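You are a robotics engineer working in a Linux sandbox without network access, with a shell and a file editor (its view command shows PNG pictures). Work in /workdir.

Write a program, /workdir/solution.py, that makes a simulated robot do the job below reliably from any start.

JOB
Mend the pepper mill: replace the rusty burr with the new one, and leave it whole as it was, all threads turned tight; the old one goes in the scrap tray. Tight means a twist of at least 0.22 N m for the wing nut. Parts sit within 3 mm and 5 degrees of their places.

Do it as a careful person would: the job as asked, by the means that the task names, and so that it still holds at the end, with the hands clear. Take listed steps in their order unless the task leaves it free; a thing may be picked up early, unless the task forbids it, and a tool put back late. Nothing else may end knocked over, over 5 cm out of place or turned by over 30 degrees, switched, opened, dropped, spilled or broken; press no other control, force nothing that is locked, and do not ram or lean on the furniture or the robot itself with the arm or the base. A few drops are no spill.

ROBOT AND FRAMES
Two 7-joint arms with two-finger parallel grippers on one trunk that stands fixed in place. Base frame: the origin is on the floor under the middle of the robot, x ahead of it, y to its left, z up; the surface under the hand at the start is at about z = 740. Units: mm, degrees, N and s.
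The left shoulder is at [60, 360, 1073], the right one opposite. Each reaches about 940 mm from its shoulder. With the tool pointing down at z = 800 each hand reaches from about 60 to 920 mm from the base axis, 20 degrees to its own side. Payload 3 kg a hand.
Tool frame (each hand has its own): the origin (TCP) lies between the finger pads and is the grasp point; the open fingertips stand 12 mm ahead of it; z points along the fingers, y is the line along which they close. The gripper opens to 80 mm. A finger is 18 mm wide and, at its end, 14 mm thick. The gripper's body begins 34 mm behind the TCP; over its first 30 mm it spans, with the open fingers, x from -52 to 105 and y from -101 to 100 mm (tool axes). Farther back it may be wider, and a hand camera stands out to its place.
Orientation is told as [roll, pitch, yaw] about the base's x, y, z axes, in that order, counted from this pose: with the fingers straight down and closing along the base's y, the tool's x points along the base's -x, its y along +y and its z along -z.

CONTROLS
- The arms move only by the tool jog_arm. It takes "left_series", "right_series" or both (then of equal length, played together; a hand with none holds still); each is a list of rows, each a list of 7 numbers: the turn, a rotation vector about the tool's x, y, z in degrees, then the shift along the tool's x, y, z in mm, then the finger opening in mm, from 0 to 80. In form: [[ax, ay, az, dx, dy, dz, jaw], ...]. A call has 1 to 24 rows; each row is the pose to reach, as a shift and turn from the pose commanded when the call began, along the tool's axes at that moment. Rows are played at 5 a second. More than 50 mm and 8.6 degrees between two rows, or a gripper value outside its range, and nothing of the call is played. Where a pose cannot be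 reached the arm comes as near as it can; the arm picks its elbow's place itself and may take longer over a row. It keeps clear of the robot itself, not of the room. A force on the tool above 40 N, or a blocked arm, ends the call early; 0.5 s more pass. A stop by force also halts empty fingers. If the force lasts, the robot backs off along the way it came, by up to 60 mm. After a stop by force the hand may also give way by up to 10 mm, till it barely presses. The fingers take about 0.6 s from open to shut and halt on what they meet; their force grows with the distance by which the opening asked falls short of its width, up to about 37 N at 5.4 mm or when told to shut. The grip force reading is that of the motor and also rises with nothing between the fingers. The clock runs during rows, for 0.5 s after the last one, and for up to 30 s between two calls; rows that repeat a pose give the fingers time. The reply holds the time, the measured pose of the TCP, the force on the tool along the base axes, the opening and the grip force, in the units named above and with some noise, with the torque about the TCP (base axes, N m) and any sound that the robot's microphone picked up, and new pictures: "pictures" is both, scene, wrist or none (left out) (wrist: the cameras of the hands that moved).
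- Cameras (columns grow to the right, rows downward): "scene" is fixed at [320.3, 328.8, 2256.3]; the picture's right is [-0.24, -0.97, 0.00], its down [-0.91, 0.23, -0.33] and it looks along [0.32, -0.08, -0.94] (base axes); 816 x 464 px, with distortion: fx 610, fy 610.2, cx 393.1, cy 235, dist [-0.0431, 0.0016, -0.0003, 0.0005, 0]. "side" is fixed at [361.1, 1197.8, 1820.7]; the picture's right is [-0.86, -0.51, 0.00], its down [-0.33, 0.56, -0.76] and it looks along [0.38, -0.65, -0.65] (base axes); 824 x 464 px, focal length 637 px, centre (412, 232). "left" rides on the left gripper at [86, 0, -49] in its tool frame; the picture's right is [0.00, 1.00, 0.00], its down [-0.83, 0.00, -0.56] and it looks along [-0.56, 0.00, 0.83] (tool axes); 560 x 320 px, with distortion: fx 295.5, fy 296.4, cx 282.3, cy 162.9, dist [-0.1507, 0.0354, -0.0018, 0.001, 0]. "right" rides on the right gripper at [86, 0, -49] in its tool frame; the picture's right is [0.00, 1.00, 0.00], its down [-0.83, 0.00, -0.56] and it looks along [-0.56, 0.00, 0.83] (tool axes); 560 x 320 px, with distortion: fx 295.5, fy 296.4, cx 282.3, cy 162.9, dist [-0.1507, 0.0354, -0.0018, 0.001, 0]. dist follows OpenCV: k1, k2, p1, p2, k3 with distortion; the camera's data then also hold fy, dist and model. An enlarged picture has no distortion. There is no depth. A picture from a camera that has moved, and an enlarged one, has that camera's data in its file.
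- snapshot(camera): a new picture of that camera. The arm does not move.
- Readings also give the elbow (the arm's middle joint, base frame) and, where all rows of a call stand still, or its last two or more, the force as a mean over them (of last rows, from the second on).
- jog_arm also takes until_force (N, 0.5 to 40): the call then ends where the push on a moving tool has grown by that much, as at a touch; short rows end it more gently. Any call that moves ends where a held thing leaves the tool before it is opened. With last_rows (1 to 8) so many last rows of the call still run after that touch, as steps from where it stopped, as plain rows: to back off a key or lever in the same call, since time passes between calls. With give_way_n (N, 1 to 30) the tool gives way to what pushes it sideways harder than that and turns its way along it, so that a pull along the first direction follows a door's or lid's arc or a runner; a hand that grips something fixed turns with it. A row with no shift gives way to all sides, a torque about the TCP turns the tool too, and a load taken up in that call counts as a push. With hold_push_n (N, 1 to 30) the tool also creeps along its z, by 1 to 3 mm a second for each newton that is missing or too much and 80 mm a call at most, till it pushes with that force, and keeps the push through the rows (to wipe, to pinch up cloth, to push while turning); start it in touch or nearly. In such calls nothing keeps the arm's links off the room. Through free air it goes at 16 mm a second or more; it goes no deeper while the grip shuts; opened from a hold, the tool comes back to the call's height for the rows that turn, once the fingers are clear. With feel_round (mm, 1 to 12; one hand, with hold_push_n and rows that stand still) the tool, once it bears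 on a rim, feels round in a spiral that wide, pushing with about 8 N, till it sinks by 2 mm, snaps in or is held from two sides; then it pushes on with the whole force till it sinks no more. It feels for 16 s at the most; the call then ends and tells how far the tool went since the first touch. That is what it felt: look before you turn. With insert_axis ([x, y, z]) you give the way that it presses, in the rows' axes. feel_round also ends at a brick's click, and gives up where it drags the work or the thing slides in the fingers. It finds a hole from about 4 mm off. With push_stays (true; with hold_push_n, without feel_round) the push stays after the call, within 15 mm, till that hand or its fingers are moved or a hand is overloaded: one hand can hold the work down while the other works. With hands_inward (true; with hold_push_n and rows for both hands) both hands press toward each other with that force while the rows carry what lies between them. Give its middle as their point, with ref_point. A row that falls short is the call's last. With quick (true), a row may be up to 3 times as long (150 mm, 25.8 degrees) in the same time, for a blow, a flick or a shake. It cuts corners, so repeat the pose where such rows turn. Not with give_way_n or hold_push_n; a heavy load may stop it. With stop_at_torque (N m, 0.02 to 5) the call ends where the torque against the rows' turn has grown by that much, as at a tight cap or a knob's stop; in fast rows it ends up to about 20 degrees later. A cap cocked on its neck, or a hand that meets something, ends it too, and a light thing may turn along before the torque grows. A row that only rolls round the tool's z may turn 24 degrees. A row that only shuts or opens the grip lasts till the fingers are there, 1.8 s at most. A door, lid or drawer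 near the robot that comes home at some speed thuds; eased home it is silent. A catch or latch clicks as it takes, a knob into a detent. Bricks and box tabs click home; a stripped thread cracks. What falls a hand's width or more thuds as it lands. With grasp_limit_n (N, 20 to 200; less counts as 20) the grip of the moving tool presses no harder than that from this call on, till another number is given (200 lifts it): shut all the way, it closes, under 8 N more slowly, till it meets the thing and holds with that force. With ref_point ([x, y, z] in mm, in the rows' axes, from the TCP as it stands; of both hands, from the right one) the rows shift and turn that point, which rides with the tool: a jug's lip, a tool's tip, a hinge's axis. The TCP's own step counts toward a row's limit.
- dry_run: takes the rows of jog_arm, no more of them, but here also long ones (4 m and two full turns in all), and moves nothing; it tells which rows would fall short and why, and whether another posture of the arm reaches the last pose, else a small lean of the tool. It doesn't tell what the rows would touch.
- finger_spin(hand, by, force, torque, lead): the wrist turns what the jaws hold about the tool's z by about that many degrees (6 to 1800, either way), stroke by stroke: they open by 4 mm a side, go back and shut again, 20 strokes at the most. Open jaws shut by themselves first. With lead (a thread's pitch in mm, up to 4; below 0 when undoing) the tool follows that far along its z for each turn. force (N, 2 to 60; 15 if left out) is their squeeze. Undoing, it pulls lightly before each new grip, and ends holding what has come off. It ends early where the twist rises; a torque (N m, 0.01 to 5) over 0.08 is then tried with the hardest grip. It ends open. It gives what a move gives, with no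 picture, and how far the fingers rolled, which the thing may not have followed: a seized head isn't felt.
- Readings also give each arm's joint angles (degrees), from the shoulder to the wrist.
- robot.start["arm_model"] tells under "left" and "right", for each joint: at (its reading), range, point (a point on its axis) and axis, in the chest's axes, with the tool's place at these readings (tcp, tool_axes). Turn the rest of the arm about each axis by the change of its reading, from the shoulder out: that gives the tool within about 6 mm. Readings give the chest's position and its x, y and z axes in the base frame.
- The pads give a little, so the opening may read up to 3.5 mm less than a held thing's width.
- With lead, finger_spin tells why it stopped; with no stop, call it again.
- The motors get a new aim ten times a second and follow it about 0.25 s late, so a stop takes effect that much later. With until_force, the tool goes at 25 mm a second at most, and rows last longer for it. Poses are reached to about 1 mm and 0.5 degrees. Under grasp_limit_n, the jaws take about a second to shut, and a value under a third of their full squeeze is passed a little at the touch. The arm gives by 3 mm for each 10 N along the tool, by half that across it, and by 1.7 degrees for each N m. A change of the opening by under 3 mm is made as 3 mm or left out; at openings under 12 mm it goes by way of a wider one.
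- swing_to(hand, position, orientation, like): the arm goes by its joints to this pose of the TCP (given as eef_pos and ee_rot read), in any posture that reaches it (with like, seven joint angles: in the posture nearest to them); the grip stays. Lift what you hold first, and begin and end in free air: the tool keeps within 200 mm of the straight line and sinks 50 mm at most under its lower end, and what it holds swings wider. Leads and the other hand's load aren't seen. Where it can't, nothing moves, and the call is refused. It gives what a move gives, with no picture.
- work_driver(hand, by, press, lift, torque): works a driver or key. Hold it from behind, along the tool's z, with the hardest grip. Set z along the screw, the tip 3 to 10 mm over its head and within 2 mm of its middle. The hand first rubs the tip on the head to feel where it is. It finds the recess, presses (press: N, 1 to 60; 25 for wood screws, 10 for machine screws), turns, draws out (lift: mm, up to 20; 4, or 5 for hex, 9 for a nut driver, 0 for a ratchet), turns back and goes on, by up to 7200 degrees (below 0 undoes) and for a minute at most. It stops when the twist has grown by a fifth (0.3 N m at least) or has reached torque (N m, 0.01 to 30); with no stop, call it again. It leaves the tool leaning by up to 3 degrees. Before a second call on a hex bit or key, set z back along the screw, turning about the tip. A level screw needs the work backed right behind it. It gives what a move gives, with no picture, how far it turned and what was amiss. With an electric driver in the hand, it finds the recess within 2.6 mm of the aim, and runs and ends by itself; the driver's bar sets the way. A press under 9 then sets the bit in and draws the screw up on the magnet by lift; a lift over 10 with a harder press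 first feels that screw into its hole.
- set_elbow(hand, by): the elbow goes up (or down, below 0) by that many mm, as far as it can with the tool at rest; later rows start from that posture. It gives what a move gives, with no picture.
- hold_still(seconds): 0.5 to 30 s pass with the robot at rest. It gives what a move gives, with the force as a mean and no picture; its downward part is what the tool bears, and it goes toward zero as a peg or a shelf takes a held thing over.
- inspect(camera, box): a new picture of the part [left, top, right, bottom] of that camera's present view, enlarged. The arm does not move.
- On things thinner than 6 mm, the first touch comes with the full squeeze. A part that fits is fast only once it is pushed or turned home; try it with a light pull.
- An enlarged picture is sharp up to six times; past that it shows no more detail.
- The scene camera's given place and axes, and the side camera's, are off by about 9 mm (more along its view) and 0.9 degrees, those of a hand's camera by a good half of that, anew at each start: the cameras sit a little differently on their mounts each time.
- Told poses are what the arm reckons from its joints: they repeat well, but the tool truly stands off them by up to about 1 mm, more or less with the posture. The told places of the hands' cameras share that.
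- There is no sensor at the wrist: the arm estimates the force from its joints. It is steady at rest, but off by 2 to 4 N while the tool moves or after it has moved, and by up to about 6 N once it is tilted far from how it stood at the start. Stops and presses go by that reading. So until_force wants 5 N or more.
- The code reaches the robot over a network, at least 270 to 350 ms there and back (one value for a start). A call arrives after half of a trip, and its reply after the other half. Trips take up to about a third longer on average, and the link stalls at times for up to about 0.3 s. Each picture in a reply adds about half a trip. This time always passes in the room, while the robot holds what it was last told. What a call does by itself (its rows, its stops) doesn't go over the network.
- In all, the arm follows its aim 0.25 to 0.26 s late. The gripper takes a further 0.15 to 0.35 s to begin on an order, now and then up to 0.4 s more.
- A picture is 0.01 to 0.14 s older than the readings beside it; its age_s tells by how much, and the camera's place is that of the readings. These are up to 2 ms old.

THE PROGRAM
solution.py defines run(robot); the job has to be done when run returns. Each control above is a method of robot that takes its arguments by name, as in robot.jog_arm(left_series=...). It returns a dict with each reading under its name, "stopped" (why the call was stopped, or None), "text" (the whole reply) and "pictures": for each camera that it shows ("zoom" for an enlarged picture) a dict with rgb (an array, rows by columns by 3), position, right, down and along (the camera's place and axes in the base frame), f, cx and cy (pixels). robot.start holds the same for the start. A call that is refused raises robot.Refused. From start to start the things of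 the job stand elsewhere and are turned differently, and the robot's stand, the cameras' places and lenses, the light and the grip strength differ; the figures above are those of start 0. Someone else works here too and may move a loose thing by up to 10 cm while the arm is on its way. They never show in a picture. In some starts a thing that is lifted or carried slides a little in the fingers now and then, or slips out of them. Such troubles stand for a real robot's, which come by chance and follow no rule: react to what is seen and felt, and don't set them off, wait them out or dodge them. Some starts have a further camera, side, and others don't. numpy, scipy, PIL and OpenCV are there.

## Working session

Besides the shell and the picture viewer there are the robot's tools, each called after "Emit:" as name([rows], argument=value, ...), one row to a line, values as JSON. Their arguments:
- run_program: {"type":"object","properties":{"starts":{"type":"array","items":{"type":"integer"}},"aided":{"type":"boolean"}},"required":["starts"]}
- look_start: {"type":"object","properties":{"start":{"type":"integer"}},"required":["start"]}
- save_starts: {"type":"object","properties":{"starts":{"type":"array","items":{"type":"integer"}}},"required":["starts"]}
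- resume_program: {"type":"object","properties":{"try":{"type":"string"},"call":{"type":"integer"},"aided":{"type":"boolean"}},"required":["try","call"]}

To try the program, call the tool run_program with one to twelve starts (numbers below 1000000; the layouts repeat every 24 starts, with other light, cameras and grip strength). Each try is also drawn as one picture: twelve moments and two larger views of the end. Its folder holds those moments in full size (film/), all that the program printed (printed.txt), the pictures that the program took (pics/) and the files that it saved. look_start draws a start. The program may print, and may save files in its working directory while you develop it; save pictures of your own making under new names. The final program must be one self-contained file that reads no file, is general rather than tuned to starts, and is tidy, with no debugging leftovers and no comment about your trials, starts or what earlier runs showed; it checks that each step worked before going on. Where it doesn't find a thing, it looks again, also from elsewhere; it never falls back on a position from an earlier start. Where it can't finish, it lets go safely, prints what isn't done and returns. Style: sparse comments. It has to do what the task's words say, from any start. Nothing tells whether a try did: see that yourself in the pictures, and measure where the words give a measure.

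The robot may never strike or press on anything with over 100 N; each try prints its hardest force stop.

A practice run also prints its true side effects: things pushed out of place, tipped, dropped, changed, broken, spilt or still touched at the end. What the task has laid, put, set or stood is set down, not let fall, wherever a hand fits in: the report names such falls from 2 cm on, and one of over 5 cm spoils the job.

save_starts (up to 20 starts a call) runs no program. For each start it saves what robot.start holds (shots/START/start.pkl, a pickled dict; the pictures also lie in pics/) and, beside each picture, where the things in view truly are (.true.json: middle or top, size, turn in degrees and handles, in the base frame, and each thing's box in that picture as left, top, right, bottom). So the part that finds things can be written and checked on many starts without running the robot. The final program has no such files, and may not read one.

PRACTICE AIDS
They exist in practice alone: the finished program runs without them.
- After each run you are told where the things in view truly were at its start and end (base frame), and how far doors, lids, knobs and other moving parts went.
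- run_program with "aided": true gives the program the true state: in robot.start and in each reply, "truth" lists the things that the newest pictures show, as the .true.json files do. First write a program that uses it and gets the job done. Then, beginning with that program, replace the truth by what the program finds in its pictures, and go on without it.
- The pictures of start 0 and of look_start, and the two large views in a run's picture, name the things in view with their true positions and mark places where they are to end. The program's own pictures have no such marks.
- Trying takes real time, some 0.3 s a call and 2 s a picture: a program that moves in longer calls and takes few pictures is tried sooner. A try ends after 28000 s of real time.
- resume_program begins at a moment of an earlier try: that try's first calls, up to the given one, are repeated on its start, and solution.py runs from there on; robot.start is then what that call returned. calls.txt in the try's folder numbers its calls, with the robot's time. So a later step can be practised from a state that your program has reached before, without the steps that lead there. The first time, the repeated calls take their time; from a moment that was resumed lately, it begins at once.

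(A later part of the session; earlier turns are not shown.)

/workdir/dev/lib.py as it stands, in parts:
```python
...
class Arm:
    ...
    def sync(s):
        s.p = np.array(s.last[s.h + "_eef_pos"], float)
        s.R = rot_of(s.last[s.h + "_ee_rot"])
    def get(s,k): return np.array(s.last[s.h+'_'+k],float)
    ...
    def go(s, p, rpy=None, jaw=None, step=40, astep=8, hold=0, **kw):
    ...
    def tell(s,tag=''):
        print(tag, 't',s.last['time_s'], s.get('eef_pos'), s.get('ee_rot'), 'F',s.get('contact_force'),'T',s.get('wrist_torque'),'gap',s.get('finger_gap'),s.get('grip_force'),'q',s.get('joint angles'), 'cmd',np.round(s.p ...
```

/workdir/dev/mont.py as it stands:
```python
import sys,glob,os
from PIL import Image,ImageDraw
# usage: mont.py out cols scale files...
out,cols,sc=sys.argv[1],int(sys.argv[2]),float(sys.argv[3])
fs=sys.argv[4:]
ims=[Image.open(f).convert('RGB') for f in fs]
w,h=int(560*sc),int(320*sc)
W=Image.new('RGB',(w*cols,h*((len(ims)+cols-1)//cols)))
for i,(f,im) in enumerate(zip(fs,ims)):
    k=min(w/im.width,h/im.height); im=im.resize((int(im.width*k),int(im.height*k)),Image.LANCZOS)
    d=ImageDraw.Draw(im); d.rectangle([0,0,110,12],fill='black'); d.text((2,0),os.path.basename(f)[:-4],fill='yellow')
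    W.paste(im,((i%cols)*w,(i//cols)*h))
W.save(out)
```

Emit:
resume_program(try="005_start0", call=19, aided=true)

```text
start 0: the program ran to its end; ended at 242 s after 16 calls; force stops 0; side effects: none; picture: runs/006_start0/film.png
truly, at the start (base frame, mm): burr middle [716.0, -80.0, 813.0], turned -107.0 degrees; green hopper middle [800.0, 120.0, 840.0], turned -90.0 degrees; red bridge middle [800.0, 120.0, 883.0], turned -90.0 degrees; crank middle [833.0, 101.0, 927.0], turned -30.0 degrees; wing nut middle [800.0, 180.0, 892.0], turned -90.0 degrees; wing nut middle [800.0, 60.0, 892.0], turned -90.0 degrees; rusty burr middle [800.0, 120.0, 861.0], turned -90.0 degrees; scrap tray top [820.0, -195.0, 744.0], turned -90.0 degrees; spindle block middle [716.0, -80.0, 750.0], turned -107.0 degrees; scrap tray middle [820.0, -195.0, 754.0], turned -90.0 degrees
truly, at the end (base frame, mm): burr middle [716.0, -80.0, 813.0], turned -107.0 degrees; green hopper middle [800.0, 120.0, 840.0], turned -90.0 degrees; red bridge middle [800.0, 120.0, 883.0], turned -90.0 degrees; crank middle [734.0, 401.0, 757.0], turned -30.0 degrees; wing nut middle [800.0, 180.0, 897.0], turned -79.0 degrees; wing nut middle [800.0, 60.0, 892.0], turned -90.0 degrees; rusty burr middle [799.0, 120.0, 861.0], turned -90.0 degrees; scrap tray top [820.0, -195.0, 744.0], turned -90.0 degrees; spindle block middle [716.0, -80.0, 750.0], turned -107.0 degrees; spindle block middle [950.0, -60.0, 750.0], turned -90.0 degrees; scrap tray middle [820.0, -195.0, 754.0], turned -90.0 degrees
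4 897.1]
     [800.0, 180.0, 892.0] -80.0 0 [882.0, 903.0]
turn t 45.7 [799.8 179.4 897.2] [ 4.000e-01 -1.000e-01  1.047e+02] F [-0.4 -0.4  0. ] T [ 0.04 -0.1   0.44] gap 15.5 37.1 q [ 20.8  51.2 -11.1  66.8   9.8  63.3 114.1] cmd [799.7 179.4 897.1]
     [800.0, 180.0, 892.0] -75.0 0 [882.0, 903.0]
turn t 47.1 [799.8 179.5 897.2] [ 5.000e-01 -1.000e-01  1.097e+02] F [-0.8 -0.5  0.2] T [-0.05  0.06  0.17] gap 15.5 37.0 q [ 21.3  51.3 -11.9  66.7  10.5  63.4 118.7] cmd [799.7 179.4 897.1]
     [800.0, 180.0, 892.0] -70.0 0 [882.0, 903.0]
turn t 48.8 [799.8 179.5 897.2] [  0.4  -0.2 115. ] F [ 1.5 -0.8  0.3] T [-0.07  0.35  0.19] gap 15.5 37.5 q [ 30.   53.8 -26.   66.2  23.   65.3 118.7] cmd [799.7 179.4 897.1]
     [800.0, 180.0, 893.0] -65.0 0 [882.0, 903.0]
turn t 50.2 [799.8 179.5 897.3] [  0.3  -0.2 119.8] F [ 2.1  0.6 -0.3] T [-0.15  0.2   0.13] gap 15.5 37.0 q [ 37.7  58.1 -39.9  65.4  35.9  68.5 118.5] cmd [799.7 179.4 897.1]
     [800.0, 180.0, 893.0] -60.0 0 [882.0, 903.0]
turn t 51.8 [799.9 179.5 897.3] [  0.2  -0.4 124.8] F [0.9 0.6 0.8] T [-0.13  0.2   0.29] gap 15.5 37.1 q [ 44.6  65.5 -55.9  64.1  51.4  74.3 118.8] cmd [799.7 179.4 897.1]
     [800.0, 180.0, 893.0] -55.0 0 [882.0, 903.0]
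turn t 53.4 [800.  179.7 898. ] [ 1.000e-01 -4.000e-01  1.298e+02] F [-0.5  1.3  2. ] T [-0.16 -0.01  0.15] gap 15.5 37.3 q [ 50.8  82.7 -84.   62.4  80.4  88.4 118.7] cmd [799.7 179.4 897.1]
     [800.0, 180.0, 893.0] -51.0 0 [882.0, 903.0]
spin t 107.0 [799.7 180.1 899.3] [ -0.1   0.2 -49.8] F [-0.7  0.4 -1.7] T [-0.05  0.    0.09] gap 45.9 0.1 q [ 30.3  53.5 -26.2  66.7  23.1  64.9 -46.2] cmd [799.7 179.4 897.1]
ingers rolled: -360.0
strokes: 4
     [800.0, 180.0, 894.0] -74.0 0 [883.0, 904.0]
spin t 152.0 [799.6 179.9 900.4] [  0.1   0.1 -50.7] F [-0.7  0.7 -1.1] T [-0.16 -0.12  0.07] gap 44.0 0.0 q [ 18.8  50.3  -7.8  67.7   6.6  62.5 -39.9] cmd [799.7 179.4 897.1]
ingers rolled: -360.0
strokes: 4
     [800.0, 180.0, 895.0] -79.0 0 [884.0, 905.0]
spin t 196.6 [799.9 179.5 902.6] [  0.4   0.2 -50.8] F [0.7 0.1 0.9] T [-0.08  0.05  0.11] gap 44.8 0.1 q [ 13.1  49.9   1.1  67.6  -1.5  62.5 -36.3] cmd [799.7 179.4 897.1]
ingers rolled: -360.0
strokes: 4
     [800.0, 180.0, 896.0] -80.0 0 [886.0, 907.0]
spin t 240.9 [799.8 179.8 904.3] [  0.6   0.6 -50.9] F [-0.2 -0.1 -0.6] T [ 0.   -0.02 -0.04] gap 44.8 0.0 q [ 10.4  49.9   5.3  67.4  -5.5  63.  -34.5] cmd [799.7 179.4 897.1]
ingers rolled: -360.0
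strokes: 4
     [800.0, 180.0, 897.0] -79.0 0 [887.0, 908.0]
```

```bash
cd /workdir; head -8 runs/006_start0/printed.txt | cut -c1-200; cat dev/lib.py > solution.py; cat >> solution.py <<'E'

def tr(o,names=None):
    for t in o.get('truth',[]):
        if names is None or t['name'] in names:
            if t['name']=='wing nut' and t['centre'][1]<100: continue
            print('    ',t['centre'],t['yaw'],t['tilt'],t['foot_top_z'])
def run(robot):
    L=Arm(robot,'left'); R=Arm(robot,'right')
    for k in range(4):
        o=robot.finger_spin(hand='left',by=-720,force=30,lead=-1.25); L.last=o; L.tell('spin'); print(o['text'].split('chest axes')[1][55:], o['stopped']); 
        g=L.get('finger_gap')
        o=robot.inspect(camera='side',box=[440,180,510,250]);tr(o,['wing nut'])
        if g<20: break
    L.sync(); L.jaw=0
    o=L.go(L.p+[0,0,30],step=3,hold=2,pictures='wrist'); L.tell('up'); tr(o,['wing nut'])
    o=robot.inspect(camera='side',box=[440,180,510,250]);tr(o,['wing nut'])
    o=robot.inspect(camera='left',box=[180,200,380,320]);
E
```

```text
turn t 42.6 [799.7 179.4 897.2] [ 0.5 -0.1 95. ] F [-0.3  1.1  2.1] T [-0.03  0.06  0.16] gap 15.5 36.5 q [ 19.8  51.1  -9.5  66.7   8.3  63.3 105. ] cmd [799.7 179.4 897.1]
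     [800.0, 180.0, 892.0] -85.0 0 [882.0, 903.0]
turn t 44.1 [799.7 179.4 897.2] [ 0.5 -0.1 99.8] F [ 0.   0.6 -0.6] T [-0.01 -0.05  0.24] gap 15.5 36.8 q [ 20.3  51.2 -10.2  66.7   9.   63.3 109.5] cmd [799.7 179.4 897.1]
     [800.0, 180.0, 892.0] -80.0 0 [882.0, 903.0]
turn t 45.7 [799.8 179.4 897.2] [ 4.000e-01 -1.000e-01  1.047e+02] F [-0.4 -0.4  0. ] T [ 0.04 -0.1   0.44] gap 15.5 37.1 q [ 20.8  51.2 -11.1  66.8   9.8  63.3 114.1] cmd [799.7 179.4 897.1]
     [800.0, 180.0, 892.0] -75.0 0 [882.0, 903.0]
turn t 47.1 [799.8 179.5 897.2] [ 5.000e-01 -1.000e-01  1.097e+02] F [-0.8 -0.5  0.2] T [-0.05  0.06  0.17] gap 15.5 37.0 q [ 21.3  51.3 -11.9  66.7  10.5  63.4 118.7] cmd [799.7 179.4 897.1]
     [800.0, 180.0, 892.0] -70.0 0 [882.0, 903.0]
```

Emit:
resume_program(try="006_start0", call=35, aided=true)

```text
start 0: the program ran to its end; ended at 319 s after 5 calls; force stops 0; side effects: mill nut0 is still touched; picture: runs/007_start0/film.png
truly, at the start (base frame, mm): burr middle [716.0, -80.0, 813.0], turned -107.0 degrees; green hopper middle [800.0, 120.0, 840.0], turned -90.0 degrees; red bridge middle [800.0, 120.0, 883.0], turned -90.0 degrees; crank middle [833.0, 101.0, 927.0], turned -30.0 degrees; wing nut middle [800.0, 180.0, 892.0], turned -90.0 degrees; wing nut middle [800.0, 60.0, 892.0], turned -90.0 degrees; rusty burr middle [800.0, 120.0, 861.0], turned -90.0 degrees; scrap tray top [820.0, -195.0, 744.0], turned -90.0 degrees; spindle block middle [716.0, -80.0, 750.0], turned -107.0 degrees; scrap tray middle [820.0, -195.0, 754.0], turned -90.0 degrees
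truly, at the end (base frame, mm): burr middle [716.0, -80.0, 813.0], turned -107.0 degrees; green hopper middle [800.0, 120.0, 840.0], turned -90.0 degrees; red bridge middle [800.0, 120.0, 883.0], turned -90.0 degrees; crank middle [734.0, 401.0, 757.0], turned -30.0 degrees; wing nut middle [800.0, 180.0, 935.0], turned -75.0 degrees; wing nut middle [800.0, 60.0, 892.0], turned -90.0 degrees; rusty burr middle [799.0, 120.0, 861.0], turned -90.0 degrees; scrap tray top [820.0, -195.0, 744.0], turned -90.0 degrees; spindle block middle [716.0, -80.0, 750.0], turned -107.0 degrees; spindle block middle [950.0, -60.0, 750.0], turned -90.0 degrees; scrap tray middle [820.0, -195.0, 754.0], turned -90.0 degrees
spin t 313.3 [799.1 180.  913.2] [  1.    0.4 -50.9] F [ 1.2  0.5 -0.6] T [0.15 0.   0.05] gap 14.1 27.7 q [  8.4  49.    8.4  68.1  -8.2  63.2 -33.3] cmd [799.5 179.7 904.4]
ingers rolled: -720.0
strokes: 6
stopped: it has come off its thread and is still held it has come off its thread and is still held
     [800.0, 180.0, 905.0] -75.0 0 [894.0, 915.0]
up t 317.3 [799.  180.2 942.7] [  1.    0.4 -50.9] F [ 0.4  0.5 -1.2] T [-0.15  0.2  -0.2 ] gap 14.1 27.9 q [  8.3  47.2   8.6  66.8  -8.   66.3 -33.5] cmd [799.1 180.  943.2]
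     [800.0, 180.0, 935.0] -75.0 0 [924.0, 945.0]
     [800.0, 180.0, 935.0] -75.0 0 [924.0, 945.0]
```

```bash
cd /workdir; ls runs; tail -5 runs/006_start0/calls.txt
```

```text
003_start0
005_start0
006_start0
007_start0
31 152.3 s inspect
32 196.6 s finger_spin
33 197.0 s inspect
34 240.9 s finger_spin
35 241.2 s inspect
```

```bash
cd /workdir/runs/007_start0; ls pics; python3 ../../dev/mont.py /tmp/a.png 2 1 $(ls pics/*.png | tail -4)
```

```text
050_zoom.json
050_zoom.png
053_zoom.json
053_zoom.png
054_left.json
054_left.png
055_zoom.json
055_zoom.png
056_zoom.json
056_zoom.png
```

View /tmp/a.png

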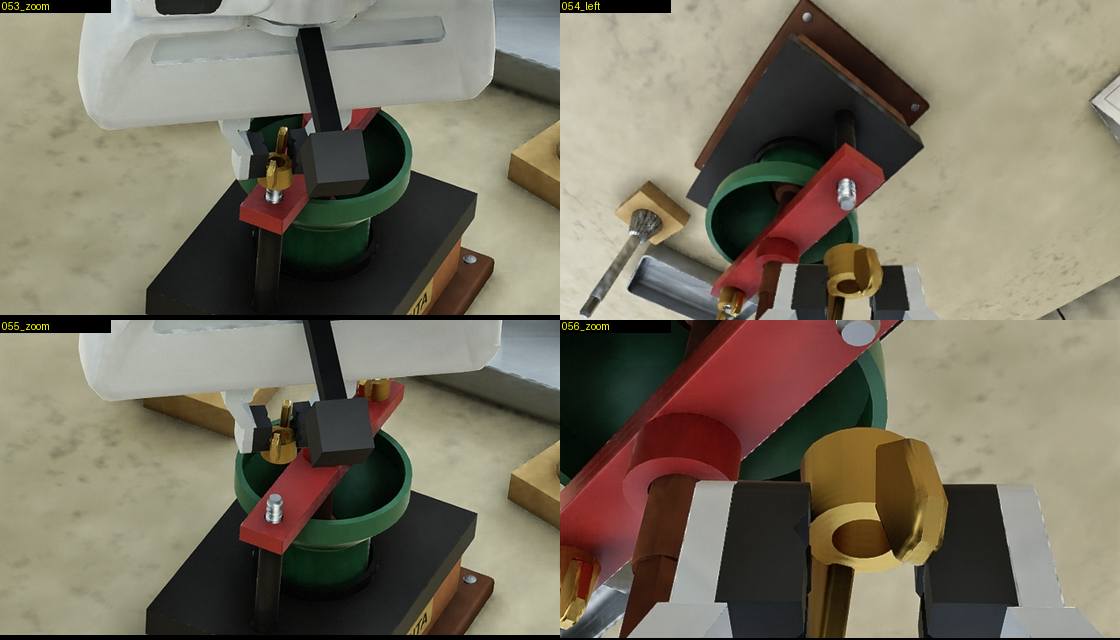

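```bash
cd /workdir; cat >> dev/lib.py <<'E'

def tr(o,names=None,near=None):
    for t in o.get('truth',[]):
        if (names is None or t['name'] in names) and 'centre' in t:
            if near is not None and np.hypot(t['centre'][0]-near[0],t['centre'][1]-near[1])>50: continue
            print('      ',t['name'],t['centre'],t['yaw'],t['tilt'],t['foot_top_z'])
def brief(a,tag=''):
    print(tag,'t%.0f'%a.last['time_s'],'dp',np.round(a.get('eef_pos')-a.p,1),'z',a.get('eef_pos')[2],'yaw',a.get('ee_rot')[2],'F',a.get('contact_force'),'Tz',a.get('wrist_torque')[2],'gap',a.get('finger_gap'),'j7',a.get('joint angles')[6])
def play(a,rows,**kw):
    a.last=a.r.jog_arm(**{a.h+'_series':[[float(v) for v in r] for r in rows]},**kw)
    if a.last['stopped']:
        print('STOP',a.last['stopped']); a.sync()
    else:
        w=np.array(rows[-1],float); a.p=a.p+a.R@w[3:6]; a.R=a.R@Rot.from_rotvec(w[:3],degrees=True).as_matrix()
    a.jaw=rows[-1][6]
    return a.last
def unscrew(L,xy,z=897.5):
    L.go([*xy,960],[0,0,-90],jaw=46,hold=1,pictures='wrist')
    L.go([*xy,z],step=10,hold=1)
    for k in range(20):
        rows=[[0,0,0,0,0,0,0]]+[[0,0,-22.5*i,0,0,-0.625*i/8,0] for i in range(1,9)]+[[0,0,-180,0,0,-3.6,0]]*3
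        o=play(L,rows,pictures='wrist' if k in(0,10,11,12) else 'none'); brief(L,'undo%d'%k); 
        if k in(0,10,11,12): tr(o,['wing nut'],xy)
        if L.get('contact_force')[2]>-4 : break
        rows=[[0,0,0,0,0,2.975,0],[0,0,0,0,0,2.975,46]]+[[0,0,22.5*i,0,0,2.975,46] for i in range(1,9)]
        play(L,rows)
    L.go(L.p+[0,0,20],step=4); o=L.go([*xy,965],hold=1,pictures='wrist'); tr(o,['wing nut'],xy)
def park(L,xy,yaw,z,jaw=46):
    L.go([*xy,L.p[2]],[0,0,yaw]); L.go([*xy,z+10],hold=1); L.go([*xy,z-8],step=2,until_force=5); L.tell('park')
    L.go(L.p,jaw=jaw,hold=2); o=L.go(L.p+[0,0,50],hold=1,pictures='wrist'); tr(o,None,xy)
    L.go([*xy,965])
E
cat dev/lib.py > solution.py; cat >> solution.py <<'E'

def run(robot):
    L=Arm(robot,'left'); R=Arm(robot,'right')
    L.go([800,120,980],[0,0,-30],jaw=45)
    L.go([800,120,925],step=10,hold=1)
    L.go(L.p,jaw=0,hold=2)
    L.go([800,120,965],step=5)
    park(L,[740,440],-30,753)
    unscrew(L,[800,180]); park(L,[620,420],0,755)
    unscrew(L,[800,60]); park(L,[620,330],0,755)
    L.go([800,120,965],[0,0,-90],hold=1,pictures='wrist')
    L.go([800,120,897],step=5,hold=1,until_force=8); L.tell('bridge')
    L.go(L.p,jaw=0,hold=2,pictures='wrist'); L.tell('bridge')
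    o=L.go([800,120,925],step=3,hold=1,pictures='wrist'); L.tell('bridge'); tr(o,['red bridge'])
    o=L.go([800,120,970],step=5,hold=1,pictures='wrist'); L.tell('bridge'); tr(o,['red bridge'])
    park(L,[740,320],-90,765)
    L.go([780,120,980],[0,0,0],hold=1,pictures='wrist')
    robot.inspect(camera='side',box=[440,170,530,260])
    L.go([600,400,1050],[0,0,0],hold=1)
E
```

```text
(no output)
```

Emit:
run_program(starts=[0], aided=true)

```text
start 0: the program ran to its end; ended at 216 s after 76 calls; force stops 0; side effects: none; picture: runs/008_start0/film.png
truly, at the start (base frame, mm): burr middle [716.0, -80.0, 813.0], turned -107.0 degrees; green hopper middle [800.0, 120.0, 840.0], turned -90.0 degrees; red bridge middle [800.0, 120.0, 883.0], turned -90.0 degrees; crank middle [833.0, 101.0, 927.0], turned -30.0 degrees; wing nut middle [800.0, 180.0, 892.0], turned -90.0 degrees; wing nut middle [800.0, 60.0, 892.0], turned -90.0 degrees; rusty burr middle [800.0, 120.0, 861.0], turned -90.0 degrees; scrap tray top [820.0, -195.0, 744.0], turned -90.0 degrees; spindle block middle [716.0, -80.0, 750.0], turned -107.0 degrees; scrap tray middle [820.0, -195.0, 754.0], turned -90.0 degrees
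truly, at the end (base frame, mm): burr middle [716.0, -80.0, 813.0], turned -107.0 degrees; green hopper middle [800.0, 121.0, 845.0], turned -90.0 degrees; red bridge middle [800.0, 118.0, 893.0], turned -90.0 degrees; crank middle [774.0, 421.0, 757.0], turned -30.0 degrees; wing nut middle [619.0, 420.0, 750.0], turned 1.0 degrees; wing nut middle [800.0, 60.0, 895.0], turned -99.0 degrees; rusty burr middle [800.0, 120.0, 876.0], turned -90.0 degrees; scrap tray top [820.0, -195.0, 744.0], turned -90.0 degrees; spindle block middle [716.0, -80.0, 750.0], turned -107.0 degrees; scrap tray middle [820.0, -195.0, 754.0], turned -90.0 degrees
.0, 914.0]
       wing nut [800.0, 178.0, 960.0] 91.0 1 [950.0, 971.0]
STOP stopped in row 7 (left hand): the force on the tool changed by as much as was asked; the commanded pose now lies on the row's line, as far along as the tool got
park t 127.5 [619.9 419.9 754.5] [0.3 0.2 0.1] F [ 1.8 -0.2  0.6] T [0.2  0.12 0.12] gap 15.9 36.7 q [ -0.2  35.5  -5.2 121.7   6.8  23.2 -10.6] cmd [619.9 419.9 754.5]
       wing nut [619.0, 420.0, 750.0] 1.0 0 [740.0, 761.0]
undo0 t143 dp [-0.3  0.  -1.8] z 899.3 yaw 90.2 F [ 7.7 -1.4 -6.8] Tz 0.08 gap 15.5 j7 108.4
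       wing nut [800.0, 60.0, 893.0] 90.0 0 [883.0, 904.0]
undo1 t150 dp [-0.3  0.2 -1.3] z 900.4 yaw 90.0 F [ 5.8  0.  -4.7] Tz 0.07 gap 15.2 j7 108.6
undo2 t157 dp [-0.6 -0.2 -2.1] z 900.3 yaw 90.2 F [10.9 -3.2 -6.6] Tz 0.02 gap 15.5 j7 108.8
undo3 t164 dp [-0.5  0.2 -2. ] z 901.0 yaw 89.6 F [ 4.1 -1.1 -2. ] Tz -0.05 gap 15.5 j7 108.3
STOP stopped in row 5 (left hand): the held thing left the tool; the commanded pose is now the measured one
       wing nut [800.0, 60.0, 895.0] -100.0 0 [884.0, 905.0]
STOP stopped in row 8 (left hand): the force on the tool changed by as much as was asked; the commanded pose now lies on the row's line, as far along as the tool got
park t 175.9 [619.9 330.  751.7] [0. 0. 0.] F [ 1.2 -0.5  1.4] T [-0.06  0.23  0.11] gap 0.0 29.0 q [  7.2  35.5  -3.6 122.2   5.4  22.4  -0.7] cmd [619.9 330.  751.7]
bridge t 188.6 [800.5 120.3 897.3] [  0.3   0.  -89.9] F [ 0.4 -0.1 -0.7] T [0.15 0.18 0.2 ] gap 46.2 0.0 q [ 12.1  55.2  10.   59.6  -9.1  65.6 -68.3] cmd [800. 120. 897.]
bridge t 190.5 [800.4 120.2 897.3] [  0.3   0.  -89.9] F [0.3 0.3 0. ] T [0.08 0.21 0.23] gap 23.7 37.2 q [ 12.1  55.2  10.   59.7  -9.1  65.5 -68.3] cmd [800. 120. 897.]
bridge t 193.7 [801.1 120.3 925.8] [  0.4   0.  -89.9] F [ 0.5  1.  -2.2] T [0.15 0.06 0.04] gap 11.1 37.2 q [ 12.1  53.5  10.2  58.5  -8.9  68.3 -68.4] cmd [800. 120. 925.]
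       red bridge [800.0, 121.0, 883.0] -90.0 0 [872.0, 894.0]
STOP stopped in row 10 (left hand): the held thing left the tool; the commanded pose is now the measured one
bridge t 196.8 [801.1 119.9 972.4] [  0.5   0.  -89.9] F [0.3 0.8 0.8] T [-0.11  0.05  0.2 ] gap 0.0 29.1 q [ 12.3  51.5  10.4  55.2  -8.7  73.5 -68.7] cmd [801.1 119.9 972.4]
       red bridge [800.0, 118.0, 893.0] -90.0 9 [871.0, 915.0]
park t 203.7 [740.  319.8 756.6] [  0.2   0.1 -90. ] F [ 0.4 -1.   0.4] T [0.02 0.06 0.19] gap 0.0 28.6 q [ -3.2  49.5   7.3  93.1  -9.3  37.8 -81. ] cmd [740. 320. 757.]
```

```bash
cd /workdir; d=$(ls -d runs/* | tail -1); echo $d; cut -c1-170 $d/printed.txt; ls $d/pics/*.png | xargs -n1 basename | tr '\n' ' '
```

```text
runs/008_start0
STOP stopped in row 8 (left hand): the force on the tool changed by as much as was asked; the commanded pose now lies on the row's line, as far along as the tool got
park t 16.4 [740.4 440.3 753.1] [ -0.1  -0.2 -29.9] F [0.9 0.6 0.2] T [0.05 0.05 0.18] gap 23.7 36.5 q [-10.5  50.3   4.2  91.8  -4.9  38.  -33.8] cmd [740.4 440.3 753.1]
       crank [774.0, 421.0, 757.0] -30.0 0 [740.0, 774.0]
undo0 t31 dp [-0.1  0.1 -3.9] z 897.2 yaw 90.1 F [ 2.2  1.1 -5.2] Tz 0.19 gap 15.9 j7 98.8
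       wing nut [800.0, 180.0, 893.0] 90.0 0 [883.0, 904.0]
undo1 t38 dp [-0.3  0.2 -4.3] z 897.4 yaw 90.0 F [ 1.4  2.2 -6.1] Tz 0.27 gap 15.9 j7 98.6
undo2 t45 dp [-0.1  0.1 -4.1] z 898.2 yaw 90.1 F [ 3.6  1.6 -7.9] Tz 0.01 gap 15.9 j7 98.7
undo3 t52 dp [-0.2  0.2 -4.1] z 898.9 yaw 90.2 F [ 2.8  1.3 -6.4] Tz 0.12 gap 15.9 j7 98.7
undo4 t59 dp [ 0.   0.2 -4.2] z 899.4 yaw 90.2 F [ 3.   0.9 -5.7] Tz 0.11 gap 15.9 j7 98.7
undo5 t66 dp [-0.3  0.4 -4.3] z 899.9 yaw 90.0 F [ 2.8  1.  -5.9] Tz 0.07 gap 15.9 j7 98.6
undo6 t73 dp [-0.2  0.4 -4.9] z 900.0 yaw 90.1 F [ 1.4  1.7 -6.7] Tz 0.07 gap 15.9 j7 98.6
undo7 t80 dp [-0.1  0.5 -4.8] z 900.7 yaw 90.0 F [ 4.   2.1 -6.5] Tz 0.08 gap 15.9 j7 98.5
undo8 t87 dp [-0.3  0.4 -4.1] z 902.0 yaw 90.1 F [ 3.   2.3 -5.8] Tz 0.09 gap 15.9 j7 98.6
undo9 t94 dp [-0.2  0.2 -4.2] z 902.5 yaw 90.0 F [ 2.9  0.7 -6.9] Tz 0.12 gap 15.9 j7 98.6
undo10 t101 dp [-0.3  0.3 -4.6] z 902.7 yaw 90.1 F [ 1.3  2.7 -6.8] Tz 0.25 gap 15.9 j7 98.6
       wing nut [800.0, 180.0, 899.0] 91.0 0 [889.0, 910.0]
undo11 t108 dp [-0.1  0.5 -4.3] z 903.7 yaw 89.9 F [ 2.3  1.2 -5.2] Tz 0.12 gap 15.9 j7 98.5
       wing nut [800.0, 180.0, 900.0] -89.0 0 [889.0, 910.0]
undo12 t116 dp [-0.2 -0.2 -1.5] z 907.1 yaw 89.9 F [ 0.1  2.2 -1.1] Tz 0.04 gap 15.9 j7 98.6
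       wing nut [800.0, 179.0, 904.0] 91.0 1 [893.0, 914.0]
       wing nut [800.0, 178.0, 960.0] 91.0 1 [950.0, 971.0]
STOP stopped in row 7 (left hand): the force on the tool changed by as much as was asked; the commanded pose now lies on the row's line, as far along as the tool got
park t 127.5 [619.9 419.9 754.5] [0.3 0.2 0.1] F [ 1.8 -0.2  0.6] T [0.2  0.12 0.12] gap 15.9 36.7 q [ -0.2  35.5  -5.2 121.7   6.8  23.2 -10.6] cmd [619.9 419.9 754.5]
       wing nut [619.0, 420.0, 750.0] 1.0 0 [740.0, 761.0]
undo0 t143 dp [-0.3  0.  -1.8] z 899.3 yaw 90.2 F [ 7.7 -1.4 -6.8] Tz 0.08 gap 15.5 j7 108.4
       wing nut [800.0, 60.0, 893.0] 90.0 0 [883.0, 904.0]
undo1 t150 dp [-0.3  0.2 -1.3] z 900.4 yaw 90.0 F [ 5.8  0.  -4.7] Tz 0.07 gap 15.2 j7 108.6
undo2 t157 dp [-0.6 -0.2 -2.1] z 900.3 yaw 90.2 F [10.9 -3.2 -6.6] Tz 0.02 gap 15.5 j7 108.8
undo3 t164 dp [-0.5  0.2 -2. ] z 901.0 yaw 89.6 F [ 4.1 -1.1 -2. ] Tz -0.05 gap 15.5 j7 108.3
STOP stopped in row 5 (left hand): the held thing left the tool; the commanded pose is now the measured one
       wing nut [800.0, 60.0, 895.0] -100.0 0 [884.0, 905.0]
STOP stopped in row 8 (left hand): the force on the tool changed by as much as was asked; the commanded pose now lies on the row's line, as far along as the tool got
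park t 175.9 [619.9 330.  751.7] [0. 0. 0.] F [ 1.2 -0.5  1.4] T [-0.06  0.23  0.11] gap 0.0 29.0 q [  7.2  35.5  -3.6 122.2   5.4  22.4  -0.7] cmd [619.9 330.  751.7]
bridge t 188.6 [800.5 120.3 897.3] [  0.3   0.  -89.9] F [ 0.4 -0.1 -0.7] T [0.15 0.18 0.2 ] gap 46.2 0.0 q [ 12.1  55.2  10.   59.6  -9.1  65.6 -68.3] cmd [800. 120. 897
bridge t 190.5 [800.4 120.2 897.3] [  0.3   0.  -89.9] F [0.3 0.3 0. ] T [0.08 0.21 0.23] gap 23.7 37.2 q [ 12.1  55.2  10.   59.7  -9.1  65.5 -68.3] cmd [800. 120. 897.]
bridge t 193.7 [801.1 120.3 925.8] [  0.4   0.  -89.9] F [ 0.5  1.  -2.2] T [0.15 0.06 0.04] gap 11.1 37.2 q [ 12.1  53.5  10.2  58.5  -8.9  68.3 -68.4] cmd [800. 120. 92
       red bridge [800.0, 121.0, 883.0] -90.0 0 [872.0, 894.0]
STOP stopped in row 10 (left hand): the held thing left the tool; the commanded pose is now the measured one
bridge t 196.8 [801.1 119.9 972.4] [  0.5   0.  -89.9] F [0.3 0.8 0.8] T [-0.11  0.05  0.2 ] gap 0.0 29.1 q [ 12.3  51.5  10.4  55.2  -8.7  73.5 -68.7] cmd [801.1 119.9 9
       red bridge [800.0, 118.0, 893.0] -90.0 9 [871.0, 915.0]
park t 203.7 [740.  319.8 756.6] [  0.2   0.1 -90. ] F [ 0.4 -1.   0.4] T [0.02 0.06 0.19] gap 0.0 28.6 q [ -3.2  49.5   7.3  93.1  -9.3  37.8 -81. ] cmd [740. 320. 757.]
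000_left.png 000_right.png 000_scene.png 000_side.png 012_left.png 014_left.png 017_left.png 047_left.png 050_left.png 053_left.png 056_left.png 062_left.png 065_left.png 068_left.png 078_left.png 084_left.png 087_left.png 089_left.png 090_left.png 092_left.png 098_left.png 100_left.png 101_zoom.png 
```

```bash
cd /workdir; grep -n "" runs/008_start0/calls.txt | sed -n '42,50p'; python3 - <<'E'
s=open('/workdir/dev/lib.py').read()
a=s.index('def unscrew'); b=s.index('def park')
s=s[:a]+'''def settle(L,p,rpy=None,tol=0.3):
    p=np.array(p,float)
    for i in range(4):
        e=p-L.get('eef_pos')
        if np.abs(e).max()<tol: break
        L.go(L.p+e,hold=1)
    print('settle',i,np.round(p-L.get('eef_pos'),1))
def unscrew(L,xy,z=897.5):
    L.go([*xy,960],[0,0,-90],jaw=46,hold=1,pictures='wrist')
    L.go([*xy,z],step=10,hold=1); settle(L,[*xy,z])
    for k in range(20):
        rows=[[0,0,0,0,0,0,0]]+[[0,0,-22.5*i,0,0,-0.625*i/8,0] for i in range(1,9)]
        o=play(L,rows); z0=L.get('eef_pos')[2]; brief(L,'undo%d'%k)
        o=play(L,[[0,0,0,0,0,-4,0]]*2); dz=L.get('eef_pos')[2]-z0; print('    pull',round(dz,1),L.get('contact_force'))
        if dz>2.8: break
        rows=[[0,0,0,0,0,4,0],[0,0,0,0,0,4,46]]+[[0,0,22.5*i,0,0,4,46] for i in range(1,9)]
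        play(L,rows)
    L.go(L.p+[0,0,20],step=4); o=L.go([*xy,965],hold=1,pictures='wrist'); tr(o,['wing nut'],xy)
'''+s[b:]
open('/workdir/dev/lib.py','w').write(s)
E
cat dev/lib.py > solution.py; cat >> solution.py <<'E'

def run(robot):
    L=Arm(robot,'left'); R=Arm(robot,'right'); L.jaw=46
    L.go([800,60,940],[0,0,-90],hold=1); L.tell()
    for d in [(.3,0,0),(.3,0,0),(-.3,0,0),(-.3,0,0),(-1,0,0),(1,0,0),(0,0,-.5),(0,0,-.5),(0,0,.5),(0,0,.5),(0,0,-2),(0,0,2),(0,.5,0),(0,-.5,0)]:
        a=L.get('eef_pos'); L.go(L.p+d,hold=1); print(d,np.round(L.get('eef_pos')-a,1),L.get('contact_force'))
    unscrew(L,[800,60]); park(L,[620,330],0,755)
    L.go([800,120,965],[0,0,-90],hold=1,pictures='wrist')
    L.go([800,120,897],step=5,hold=1,until_force=8); L.tell('bridge'); settle(L,[800,120,897])
    L.go(L.p,jaw=0,hold=2,pictures='wrist'); L.tell('bridge')
    o=L.go(L.p+[0,0,28],step=3,hold=1,pictures='wrist'); L.tell('bridge'); tr(o,['red bridge'])
    o=L.go([800,120,970],step=5,hold=1,pictures='wrist'); L.tell('bridge'); tr(o,['red bridge'])
    park(L,[740,320],-90,765)
    L.go([780,120,980],[0,0,0],hold=1,pictures='wrist')
    robot.inspect(camera='side',box=[440,170,530,260])
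    L.go([600,400,1050],[0,0,0],hold=1)
E
```

```text
42:42 127.5 s jog_arm
43:43 129.3 s jog_arm
44:44 130.8 s jog_arm
45:45 132.8 s jog_arm
46:46 136.4 s jog_arm
47:47 139.0 s jog_arm
48:48 142.9 s jog_arm
49:49 146.3 s jog_arm
50:50 149.9 s jog_arm
```

Emit:
resume_program(try="008_start0", call=45, aided=true)

```text
start 0: the program ran to its end; ended at 309 s after 80 calls; force stops 0; side effects: none; picture: runs/009_start0/film.png
truly, at the start (base frame, mm): burr middle [716.0, -80.0, 813.0], turned -107.0 degrees; green hopper middle [800.0, 120.0, 840.0], turned -90.0 degrees; red bridge middle [800.0, 120.0, 883.0], turned -90.0 degrees; crank middle [833.0, 101.0, 927.0], turned -30.0 degrees; wing nut middle [800.0, 180.0, 892.0], turned -90.0 degrees; wing nut middle [800.0, 60.0, 892.0], turned -90.0 degrees; rusty burr middle [800.0, 120.0, 861.0], turned -90.0 degrees; scrap tray top [820.0, -195.0, 744.0], turned -90.0 degrees; spindle block middle [716.0, -80.0, 750.0], turned -107.0 degrees; scrap tray middle [820.0, -195.0, 754.0], turned -90.0 degrees
truly, at the end (base frame, mm): burr middle [716.0, -80.0, 813.0], turned -107.0 degrees; green hopper middle [800.0, 120.0, 840.0], turned -90.0 degrees; red bridge middle [741.0, 320.0, 751.0], turned -90.0 degrees; crank middle [774.0, 421.0, 757.0], turned -30.0 degrees; wing nut middle [619.0, 420.0, 750.0], turned 1.0 degrees; wing nut middle [620.0, 330.0, 750.0], turned 4.0 degrees; rusty burr middle [800.0, 120.0, 861.0], turned -90.0 degrees; scrap tray top [820.0, -195.0, 744.0], turned -90.0 degrees; spindle block middle [716.0, -80.0, 750.0], turned -107.0 degrees; scrap tray middle [820.0, -195.0, 754.0], turned -90.0 degrees
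09.1
    pull 0.0 [ 2.   0.1 -8.4]
undo7 t217 dp [-1.5 -0.7  1.3] z 902.6 yaw 90.0 F [-5.8  0.8  1.1] Tz 0.0 gap 15.5 j7 109.2
    pull 0.0 [ 0.3 -2.2 -5.9]
undo8 t224 dp [-1.4  0.   1.5] z 903.4 yaw 90.3 F [-7.8  3.5  0.5] Tz 0.07 gap 15.5 j7 109.3
    pull 0.0 [-4.9  1.8 -4.5]
undo9 t232 dp [-1.4  0.1  1.1] z 903.6 yaw 90.1 F [-6.8  2.2 -0.5] Tz 0.09 gap 15.5 j7 109.2
    pull 0.0 [-2.4  0.4 -7. ]
undo10 t240 dp [-1.4 -0.2  1.1] z 904.3 yaw 89.9 F [-5.9  0.7 -0.4] Tz -0.02 gap 15.5 j7 109.1
    pull 0.0 [-4.3 -0.2 -6. ]
undo11 t248 dp [-1.3  0.1  1.4] z 905.2 yaw 90.1 F [-5.5  1.7 -0.1] Tz -0.05 gap 15.5 j7 109.3
    pull 0.1 [-2.8  0.3 -6.7]
undo12 t256 dp [-1.1 -0.1  1.6] z 906.0 yaw 90.1 F [-1.1  0.  -1.2] Tz -0.04 gap 15.5 j7 109.1
    pull 3.5 [ 0.4  0.6 -1.9]
       wing nut [799.0, 60.0, 960.0] 94.0 0 [949.0, 970.0]
STOP stopped in row 7 (left hand): the force on the tool changed by as much as was asked; the commanded pose now lies on the row's line, as far along as the tool got
park t 267.6 [619.9 330.7 757.1] [ 0.1 -0.1 -0.2] F [-0.7  0.3 -0.1] T [-0.06 -0.09  0.2 ] gap 15.2 36.6 q [  8.5  34.8  -4.8 122.4   6.8  22.9  -1.9] cmd [619.9 330.7 757.1]
       wing nut [620.0, 330.0, 750.0] 4.0 0 [740.0, 761.0]
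bridge t 280.3 [800.2 120.3 897.8] [  0.1  -0.3 -89.9] F [0.  0.8 2.2] T [ 0.01 -0.01  0.16] gap 46.2 0.1 q [ 12.7  55.1   8.9  59.7  -7.7  65.6 -69. ] cmd [800. 120. 897.]
settle 1 [-0.3 -0.3  0.2]
bridge t 283.4 [800.  119.5 896.8] [  0.2  -0.4 -89.9] F [0.4 0.6 0.3] T [0.   0.   0.06] gap 23.7 36.4 q [ 12.7  55.1   8.9  59.8  -7.7  65.4 -68.9] cmd [799.8 119.7 896.2]
bridge t 286.6 [800.  119.5 925.1] [  0.1  -0.4 -89.9] F [-1.1 -0.5 -3.6] T [ 0.28 -0.03 -0.21] gap 23.7 37.7 q [ 12.7  53.3   9.1  58.7  -7.5  68.2 -69. ] cmd [799.8 119.7 924.2]
       red bridge [800.0, 120.0, 911.0] -90.0 0 [900.0, 922.0]
bridge t 289.9 [800.6 120.3 970.8] [  0.1  -0.4 -89.9] F [ 0.1  0.7 -4.7] T [-0.14 -0.03 -0.14] gap 23.7 36.4 q [ 12.8  51.4   9.4  55.3  -7.3  73.5 -69.3] cmd [800. 120. 970.]
       red bridge [801.0, 121.0, 957.0] -90.0 0 [946.0, 968.0]
STOP stopped in row 7 (left hand): the force on the tool changed by as much as was asked; the commanded pose now lies on the row's line, as far along as the tool got
park t 296.5 [740.5 319.2 765. ] [  0.1  -0.4 -89.9] F [-0.4  0.3 -2.3] T [-0.16  0.12  0.06] gap 23.7 36.7 q [ -1.5  48.4   5.4  93.5  -6.   38.3 -83.1] cmd [740.5 319.2 765. ]
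       red bridge [741.0, 320.0, 751.0] -90.0 0 [740.0, 762.0]
```

```bash
cd /workdir; d=$(ls -d runs/* | tail -1); echo $d; cut -c1-130 $d/printed.txt | head -50; ls $d/pics/*.png | xargs -n1 basename | tr '\n' ' '
```

```text
runs/009_start0
 t 136.2 [798.5  59.9 940.7] [  0.1   0.1 -90.1] F [ 0.   0.6 -1.4] T [-0.15  0.25 -0.04] gap 45.9 0.1 q [ 17.4  61.5  11.1  41.8 
(0.3, 0, 0) [0.2 0.3 0.5] [-0.2 -0.2 -1.8]
(0.3, 0, 0) [ 1.1 -0.3 -0.1] [ 0.2  0.9 -1. ]
(-0.3, 0, 0) [ 0.   0.  -0.1] [ 0.2  1.  -1. ]
(-0.3, 0, 0) [-0.8 -0.2  0.5] [-0.4  0.7 -0.4]
(-1, 0, 0) [-0.9  0.6  0.1] [ 0.9  1.3 -0.9]
(1, 0, 0) [ 0.9 -0.4 -0.4] [ 0.4 -0.4 -0.8]
(0, 0, -0.5) [0.  0.  0.1] [ 0.3 -0.5 -0.9]
(0, 0, -0.5) [ 0.2  0.  -0.9] [ 0.4 -0.2 -0.6]
(0, 0, 0.5) [0.1 0.  0.1] [ 0.5 -0.2 -0.6]
(0, 0, 0.5) [-0.3 -0.1  0.9] [ 0.6  0.5 -0.7]
(0, 0, -2) [ 0.   0.  -2.2] [ 0.8  0.9 -0.3]
(0, 0, 2) [0.  0.2 2.4] [-0.1  0.5 -0.2]
(0, 0.5, 0) [ 0.   0.  -0.1] [-0.2  0.5 -0.2]
(0, -0.5, 0) [0. 0. 0.] [-0.2  0.5 -0.2]
settle 2 [ 0.   0.3 -0.2]
undo0 t164 dp [-1.6 -0.4  1.3] z 898.2 yaw 89.8 F [-5.   3.2  1.9] Tz -0.01 gap 15.5 j7 108.4
    pull 0.2 [-4.7  2.8 -5.1]
undo1 t171 dp [-1.5 -0.1  1.2] z 898.8 yaw 90.1 F [-6.1  2.6  0.2] Tz -0.07 gap 15.5 j7 109.0
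    pull 0.0 [-3.3  0.8 -5.1]
undo2 t179 dp [-1.5 -0.1  0.7] z 898.9 yaw 90.1 F [-5.8  1.1 -0.3] Tz 0.14 gap 15.5 j7 109.1
    pull 0.0 [-4.7  0.6 -3.5]
undo3 t187 dp [-1.3 -0.1  1.3] z 900.1 yaw 90.0 F [-6.2  3.2  0.7] Tz 0.04 gap 15.5 j7 109.0
    pull 0.0 [-1.4  1.3 -6.1]
undo4 t194 dp [-1.3 -0.2  1.1] z 900.5 yaw 89.7 F [-7.5  3.5  1.1] Tz -0.26 gap 15.5 j7 108.8
    pull 0.0 [-3.7  1.2 -5.1]
undo5 t202 dp [-1.4 -0.1  1.1] z 901.1 yaw 90.2 F [-6.1  1.6 -0.4] Tz 0.09 gap 15.5 j7 109.3
    pull 0.0 [-2.5 -0.3 -6.6]
undo6 t209 dp [-1.4 -0.4  1.1] z 901.8 yaw 90.0 F [-4.3  2.9  1.1] Tz 0.08 gap 15.5 j7 109.1
    pull 0.0 [ 2.   0.1 -8.4]
undo7 t217 dp [-1.5 -0.7  1.3] z 902.6 yaw 90.0 F [-5.8  0.8  1.1] Tz 0.0 gap 15.5 j7 109.2
    pull 0.0 [ 0.3 -2.2 -5.9]
undo8 t224 dp [-1.4  0.   1.5] z 903.4 yaw 90.3 F [-7.8  3.5  0.5] Tz 0.07 gap 15.5 j7 109.3
    pull 0.0 [-4.9  1.8 -4.5]
undo9 t232 dp [-1.4  0.1  1.1] z 903.6 yaw 90.1 F [-6.8  2.2 -0.5] Tz 0.09 gap 15.5 j7 109.2
    pull 0.0 [-2.4  0.4 -7. ]
undo10 t240 dp [-1.4 -0.2  1.1] z 904.3 yaw 89.9 F [-5.9  0.7 -0.4] Tz -0.02 gap 15.5 j7 109.1
    pull 0.0 [-4.3 -0.2 -6. ]
undo11 t248 dp [-1.3  0.1  1.4] z 905.2 yaw 90.1 F [-5.5  1.7 -0.1] Tz -0.05 gap 15.5 j7 109.3
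    pull 0.1 [-2.8  0.3 -6.7]
undo12 t256 dp [-1.1 -0.1  1.6] z 906.0 yaw 90.1 F [-1.1  0.  -1.2] Tz -0.04 gap 15.5 j7 109.1
    pull 3.5 [ 0.4  0.6 -1.9]
       wing nut [799.0, 60.0, 960.0] 94.0 0 [949.0, 970.0]
STOP stopped in row 7 (left hand): the force on the tool changed by as much as was asked; the commanded pose now lies on the row's
park t 267.6 [619.9 330.7 757.1] [ 0.1 -0.1 -0.2] F [-0.7  0.3 -0.1] T [-0.06 -0.09  0.2 ] gap 15.2 36.6 q [  8.5  34.8  -4.8 122.
       wing nut [620.0, 330.0, 750.0] 4.0 0 [740.0, 761.0]
bridge t 280.3 [800.2 120.3 897.8] [  0.1  -0.3 -89.9] F [0.  0.8 2.2] T [ 0.01 -0.01  0.16] gap 46.2 0.1 q [ 12.7  55.1   8.9  59
settle 1 [-0.3 -0.3  0.2]
bridge t 283.4 [800.  119.5 896.8] [  0.2  -0.4 -89.9] F [0.4 0.6 0.3] T [0.   0.   0.06] gap 23.7 36.4 q [ 12.7  55.1   8.9  59.8
bridge t 286.6 [800.  119.5 925.1] [  0.1  -0.4 -89.9] F [-1.1 -0.5 -3.6] T [ 0.28 -0.03 -0.21] gap 23.7 37.7 q [ 12.7  53.3   9.1
083_left.png 136_left.png 141_left.png 144_left.png 147_left.png 148_left.png 149_left.png 155_left.png 157_left.png 158_zoom.png 
```

```bash
cd /workdir; tail -1 runs/009_start0/calls.txt; cat dev/lib.py > solution.py; cat >> solution.py <<'E'

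def run(robot):
    L=Arm(robot,'left'); R=Arm(robot,'right'); L.jaw=80
    L.go([620,120,1000],[0,0,0])
    L.go([690,120,885],[0,-56,0],hold=1,pictures='wrist'); L.tell()
    robot.inspect(camera='left',box=[160,60,400,280])
    robot.inspect(camera='left',box=[200,115,364,210])
    L.go([690,120,920],[0,-56,0],hold=1,pictures='wrist'); L.tell()
    robot.inspect(camera='left',box=[200,100,364,210])
    L.go([660,120,1000],[0,0,0])
    for yaw in (-90,-30,30,90):
        L.go([800,120,960],[0,0,yaw],hold=1,pictures='wrist')
    L.go([760,120,1000],[0,0,0],hold=1,pictures='wrist')
    L.go([600,80,1000],[0,0,0],jaw=50,hold=1); L.tell()
    R.go([600,-200,1080],[0,-56,90],hold=1,pictures='wrist'); R.tell()
    robot.inspect(camera='right',box=[180,60,380,220])
    L.go([600,80,1000],[0,0,90],jaw=50,hold=1); L.tell()
    robot.inspect(camera='right',box=[180,60,380,220])
    L.go([600,80,1000],[0,0,-90],jaw=20,hold=1); L.tell()
    robot.inspect(camera='right',box=[180,60,380,220])
E
```

```text
125 308.7 s jog_arm
```

Emit:
resume_program(try="009_start0", call=125, aided=true)

```text
start 0: the program ran to its end; ended at 351 s after 19 calls; force stops 0; side effects: none; picture: runs/010_start0/film.png
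truly, at the start (base frame, mm): burr middle [716.0, -80.0, 813.0], turned -107.0 degrees; green hopper middle [800.0, 120.0, 840.0], turned -90.0 degrees; red bridge middle [800.0, 120.0, 883.0], turned -90.0 degrees; crank middle [833.0, 101.0, 927.0], turned -30.0 degrees; wing nut middle [800.0, 180.0, 892.0], turned -90.0 degrees; wing nut middle [800.0, 60.0, 892.0], turned -90.0 degrees; rusty burr middle [800.0, 120.0, 861.0], turned -90.0 degrees; scrap tray top [820.0, -195.0, 744.0], turned -90.0 degrees; spindle block middle [716.0, -80.0, 750.0], turned -107.0 degrees; scrap tray middle [820.0, -195.0, 754.0], turned -90.0 degrees
truly, at the end (base frame, mm): burr middle [716.0, -80.0, 813.0], turned -107.0 degrees; green hopper middle [800.0, 120.0, 840.0], turned -90.0 degrees; red bridge middle [741.0, 320.0, 751.0], turned -90.0 degrees; crank middle [774.0, 421.0, 757.0], turned -30.0 degrees; wing nut middle [619.0, 420.0, 750.0], turned 1.0 degrees; wing nut middle [620.0, 331.0, 750.0], turned 1.0 degrees; rusty burr middle [800.0, 120.0, 861.0], turned -90.0 degrees; scrap tray top [820.0, -195.0, 744.0], turned -90.0 degrees; spindle block middle [716.0, -80.0, 750.0], turned -107.0 degrees; scrap tray middle [820.0, -195.0, 754.0], turned -90.0 degrees
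 t 315.5 [691.2 119.2 885.8] [ -0.5 -55.9   0.6] F [-1.5  0.2 -2.7] T [ 0.09 -0.28  0.02] gap 79.5 0.0 q [ 79.1  65.5 -68.7 121.7 -29.3 -29.5  88.9] cmd [690. 120. 885.]
 t 317.9 [690.9 120.1 920.6] [ -0.4 -55.9   0.5] F [ 0.1  1.1 -3.4] T [ 0.03 -0.51 -0.05] gap 79.5 0.2 q [ 80.   59.4 -70.3 123.  -32.7 -27.2  86.8] cmd [690. 120. 920.]
 t 339.0 [ 601.    79.9 1000.8] [-0.1 -0.1  0.2] F [ 0.8  0.2 -1.2] T [ 0.03  0.23 -0.03] gap 49.6 0.1 q [ 23.   14.4   4.6 110.4  -1.4  55.1  28.5] cmd [ 600.   80. 1000.]
 t 342.6 [ 599.8 -200.4 1079.8] [ -0.3 -56.2  90.2] F [-4.7  0.9 -4.5] T [ 0.46 -0.45 -0.42] gap 79.9 0.1 q [  12.2    3.5  -11.   121.5   62.5   70.7 -119.9] cmd [ 600. -200. 1080.]
 t 346.8 [ 601.1   79.8 1000.5] [ 0.   0.3 90.2] F [ 0.1  0.8 -1.1] T [-0.29  0.12  0.22] gap 49.6 0.1 q [ 31.1  14.4  -4.  110.4   1.5  55.1 116.5] cmd [ 600.   80. 1000.]
 t 350.6 [601.2  80.2 999.5] [ 2.000e-01 -1.000e-01  1.332e+02] F [ 0.5 -0.5  0.1] T [ 0.13 -0.05  0.16] gap 19.6 0.1 q [  90.6   87.4 -104.6  104.    83.8  103.7  118.7] cmd [ 600.   80. 1000.]
```

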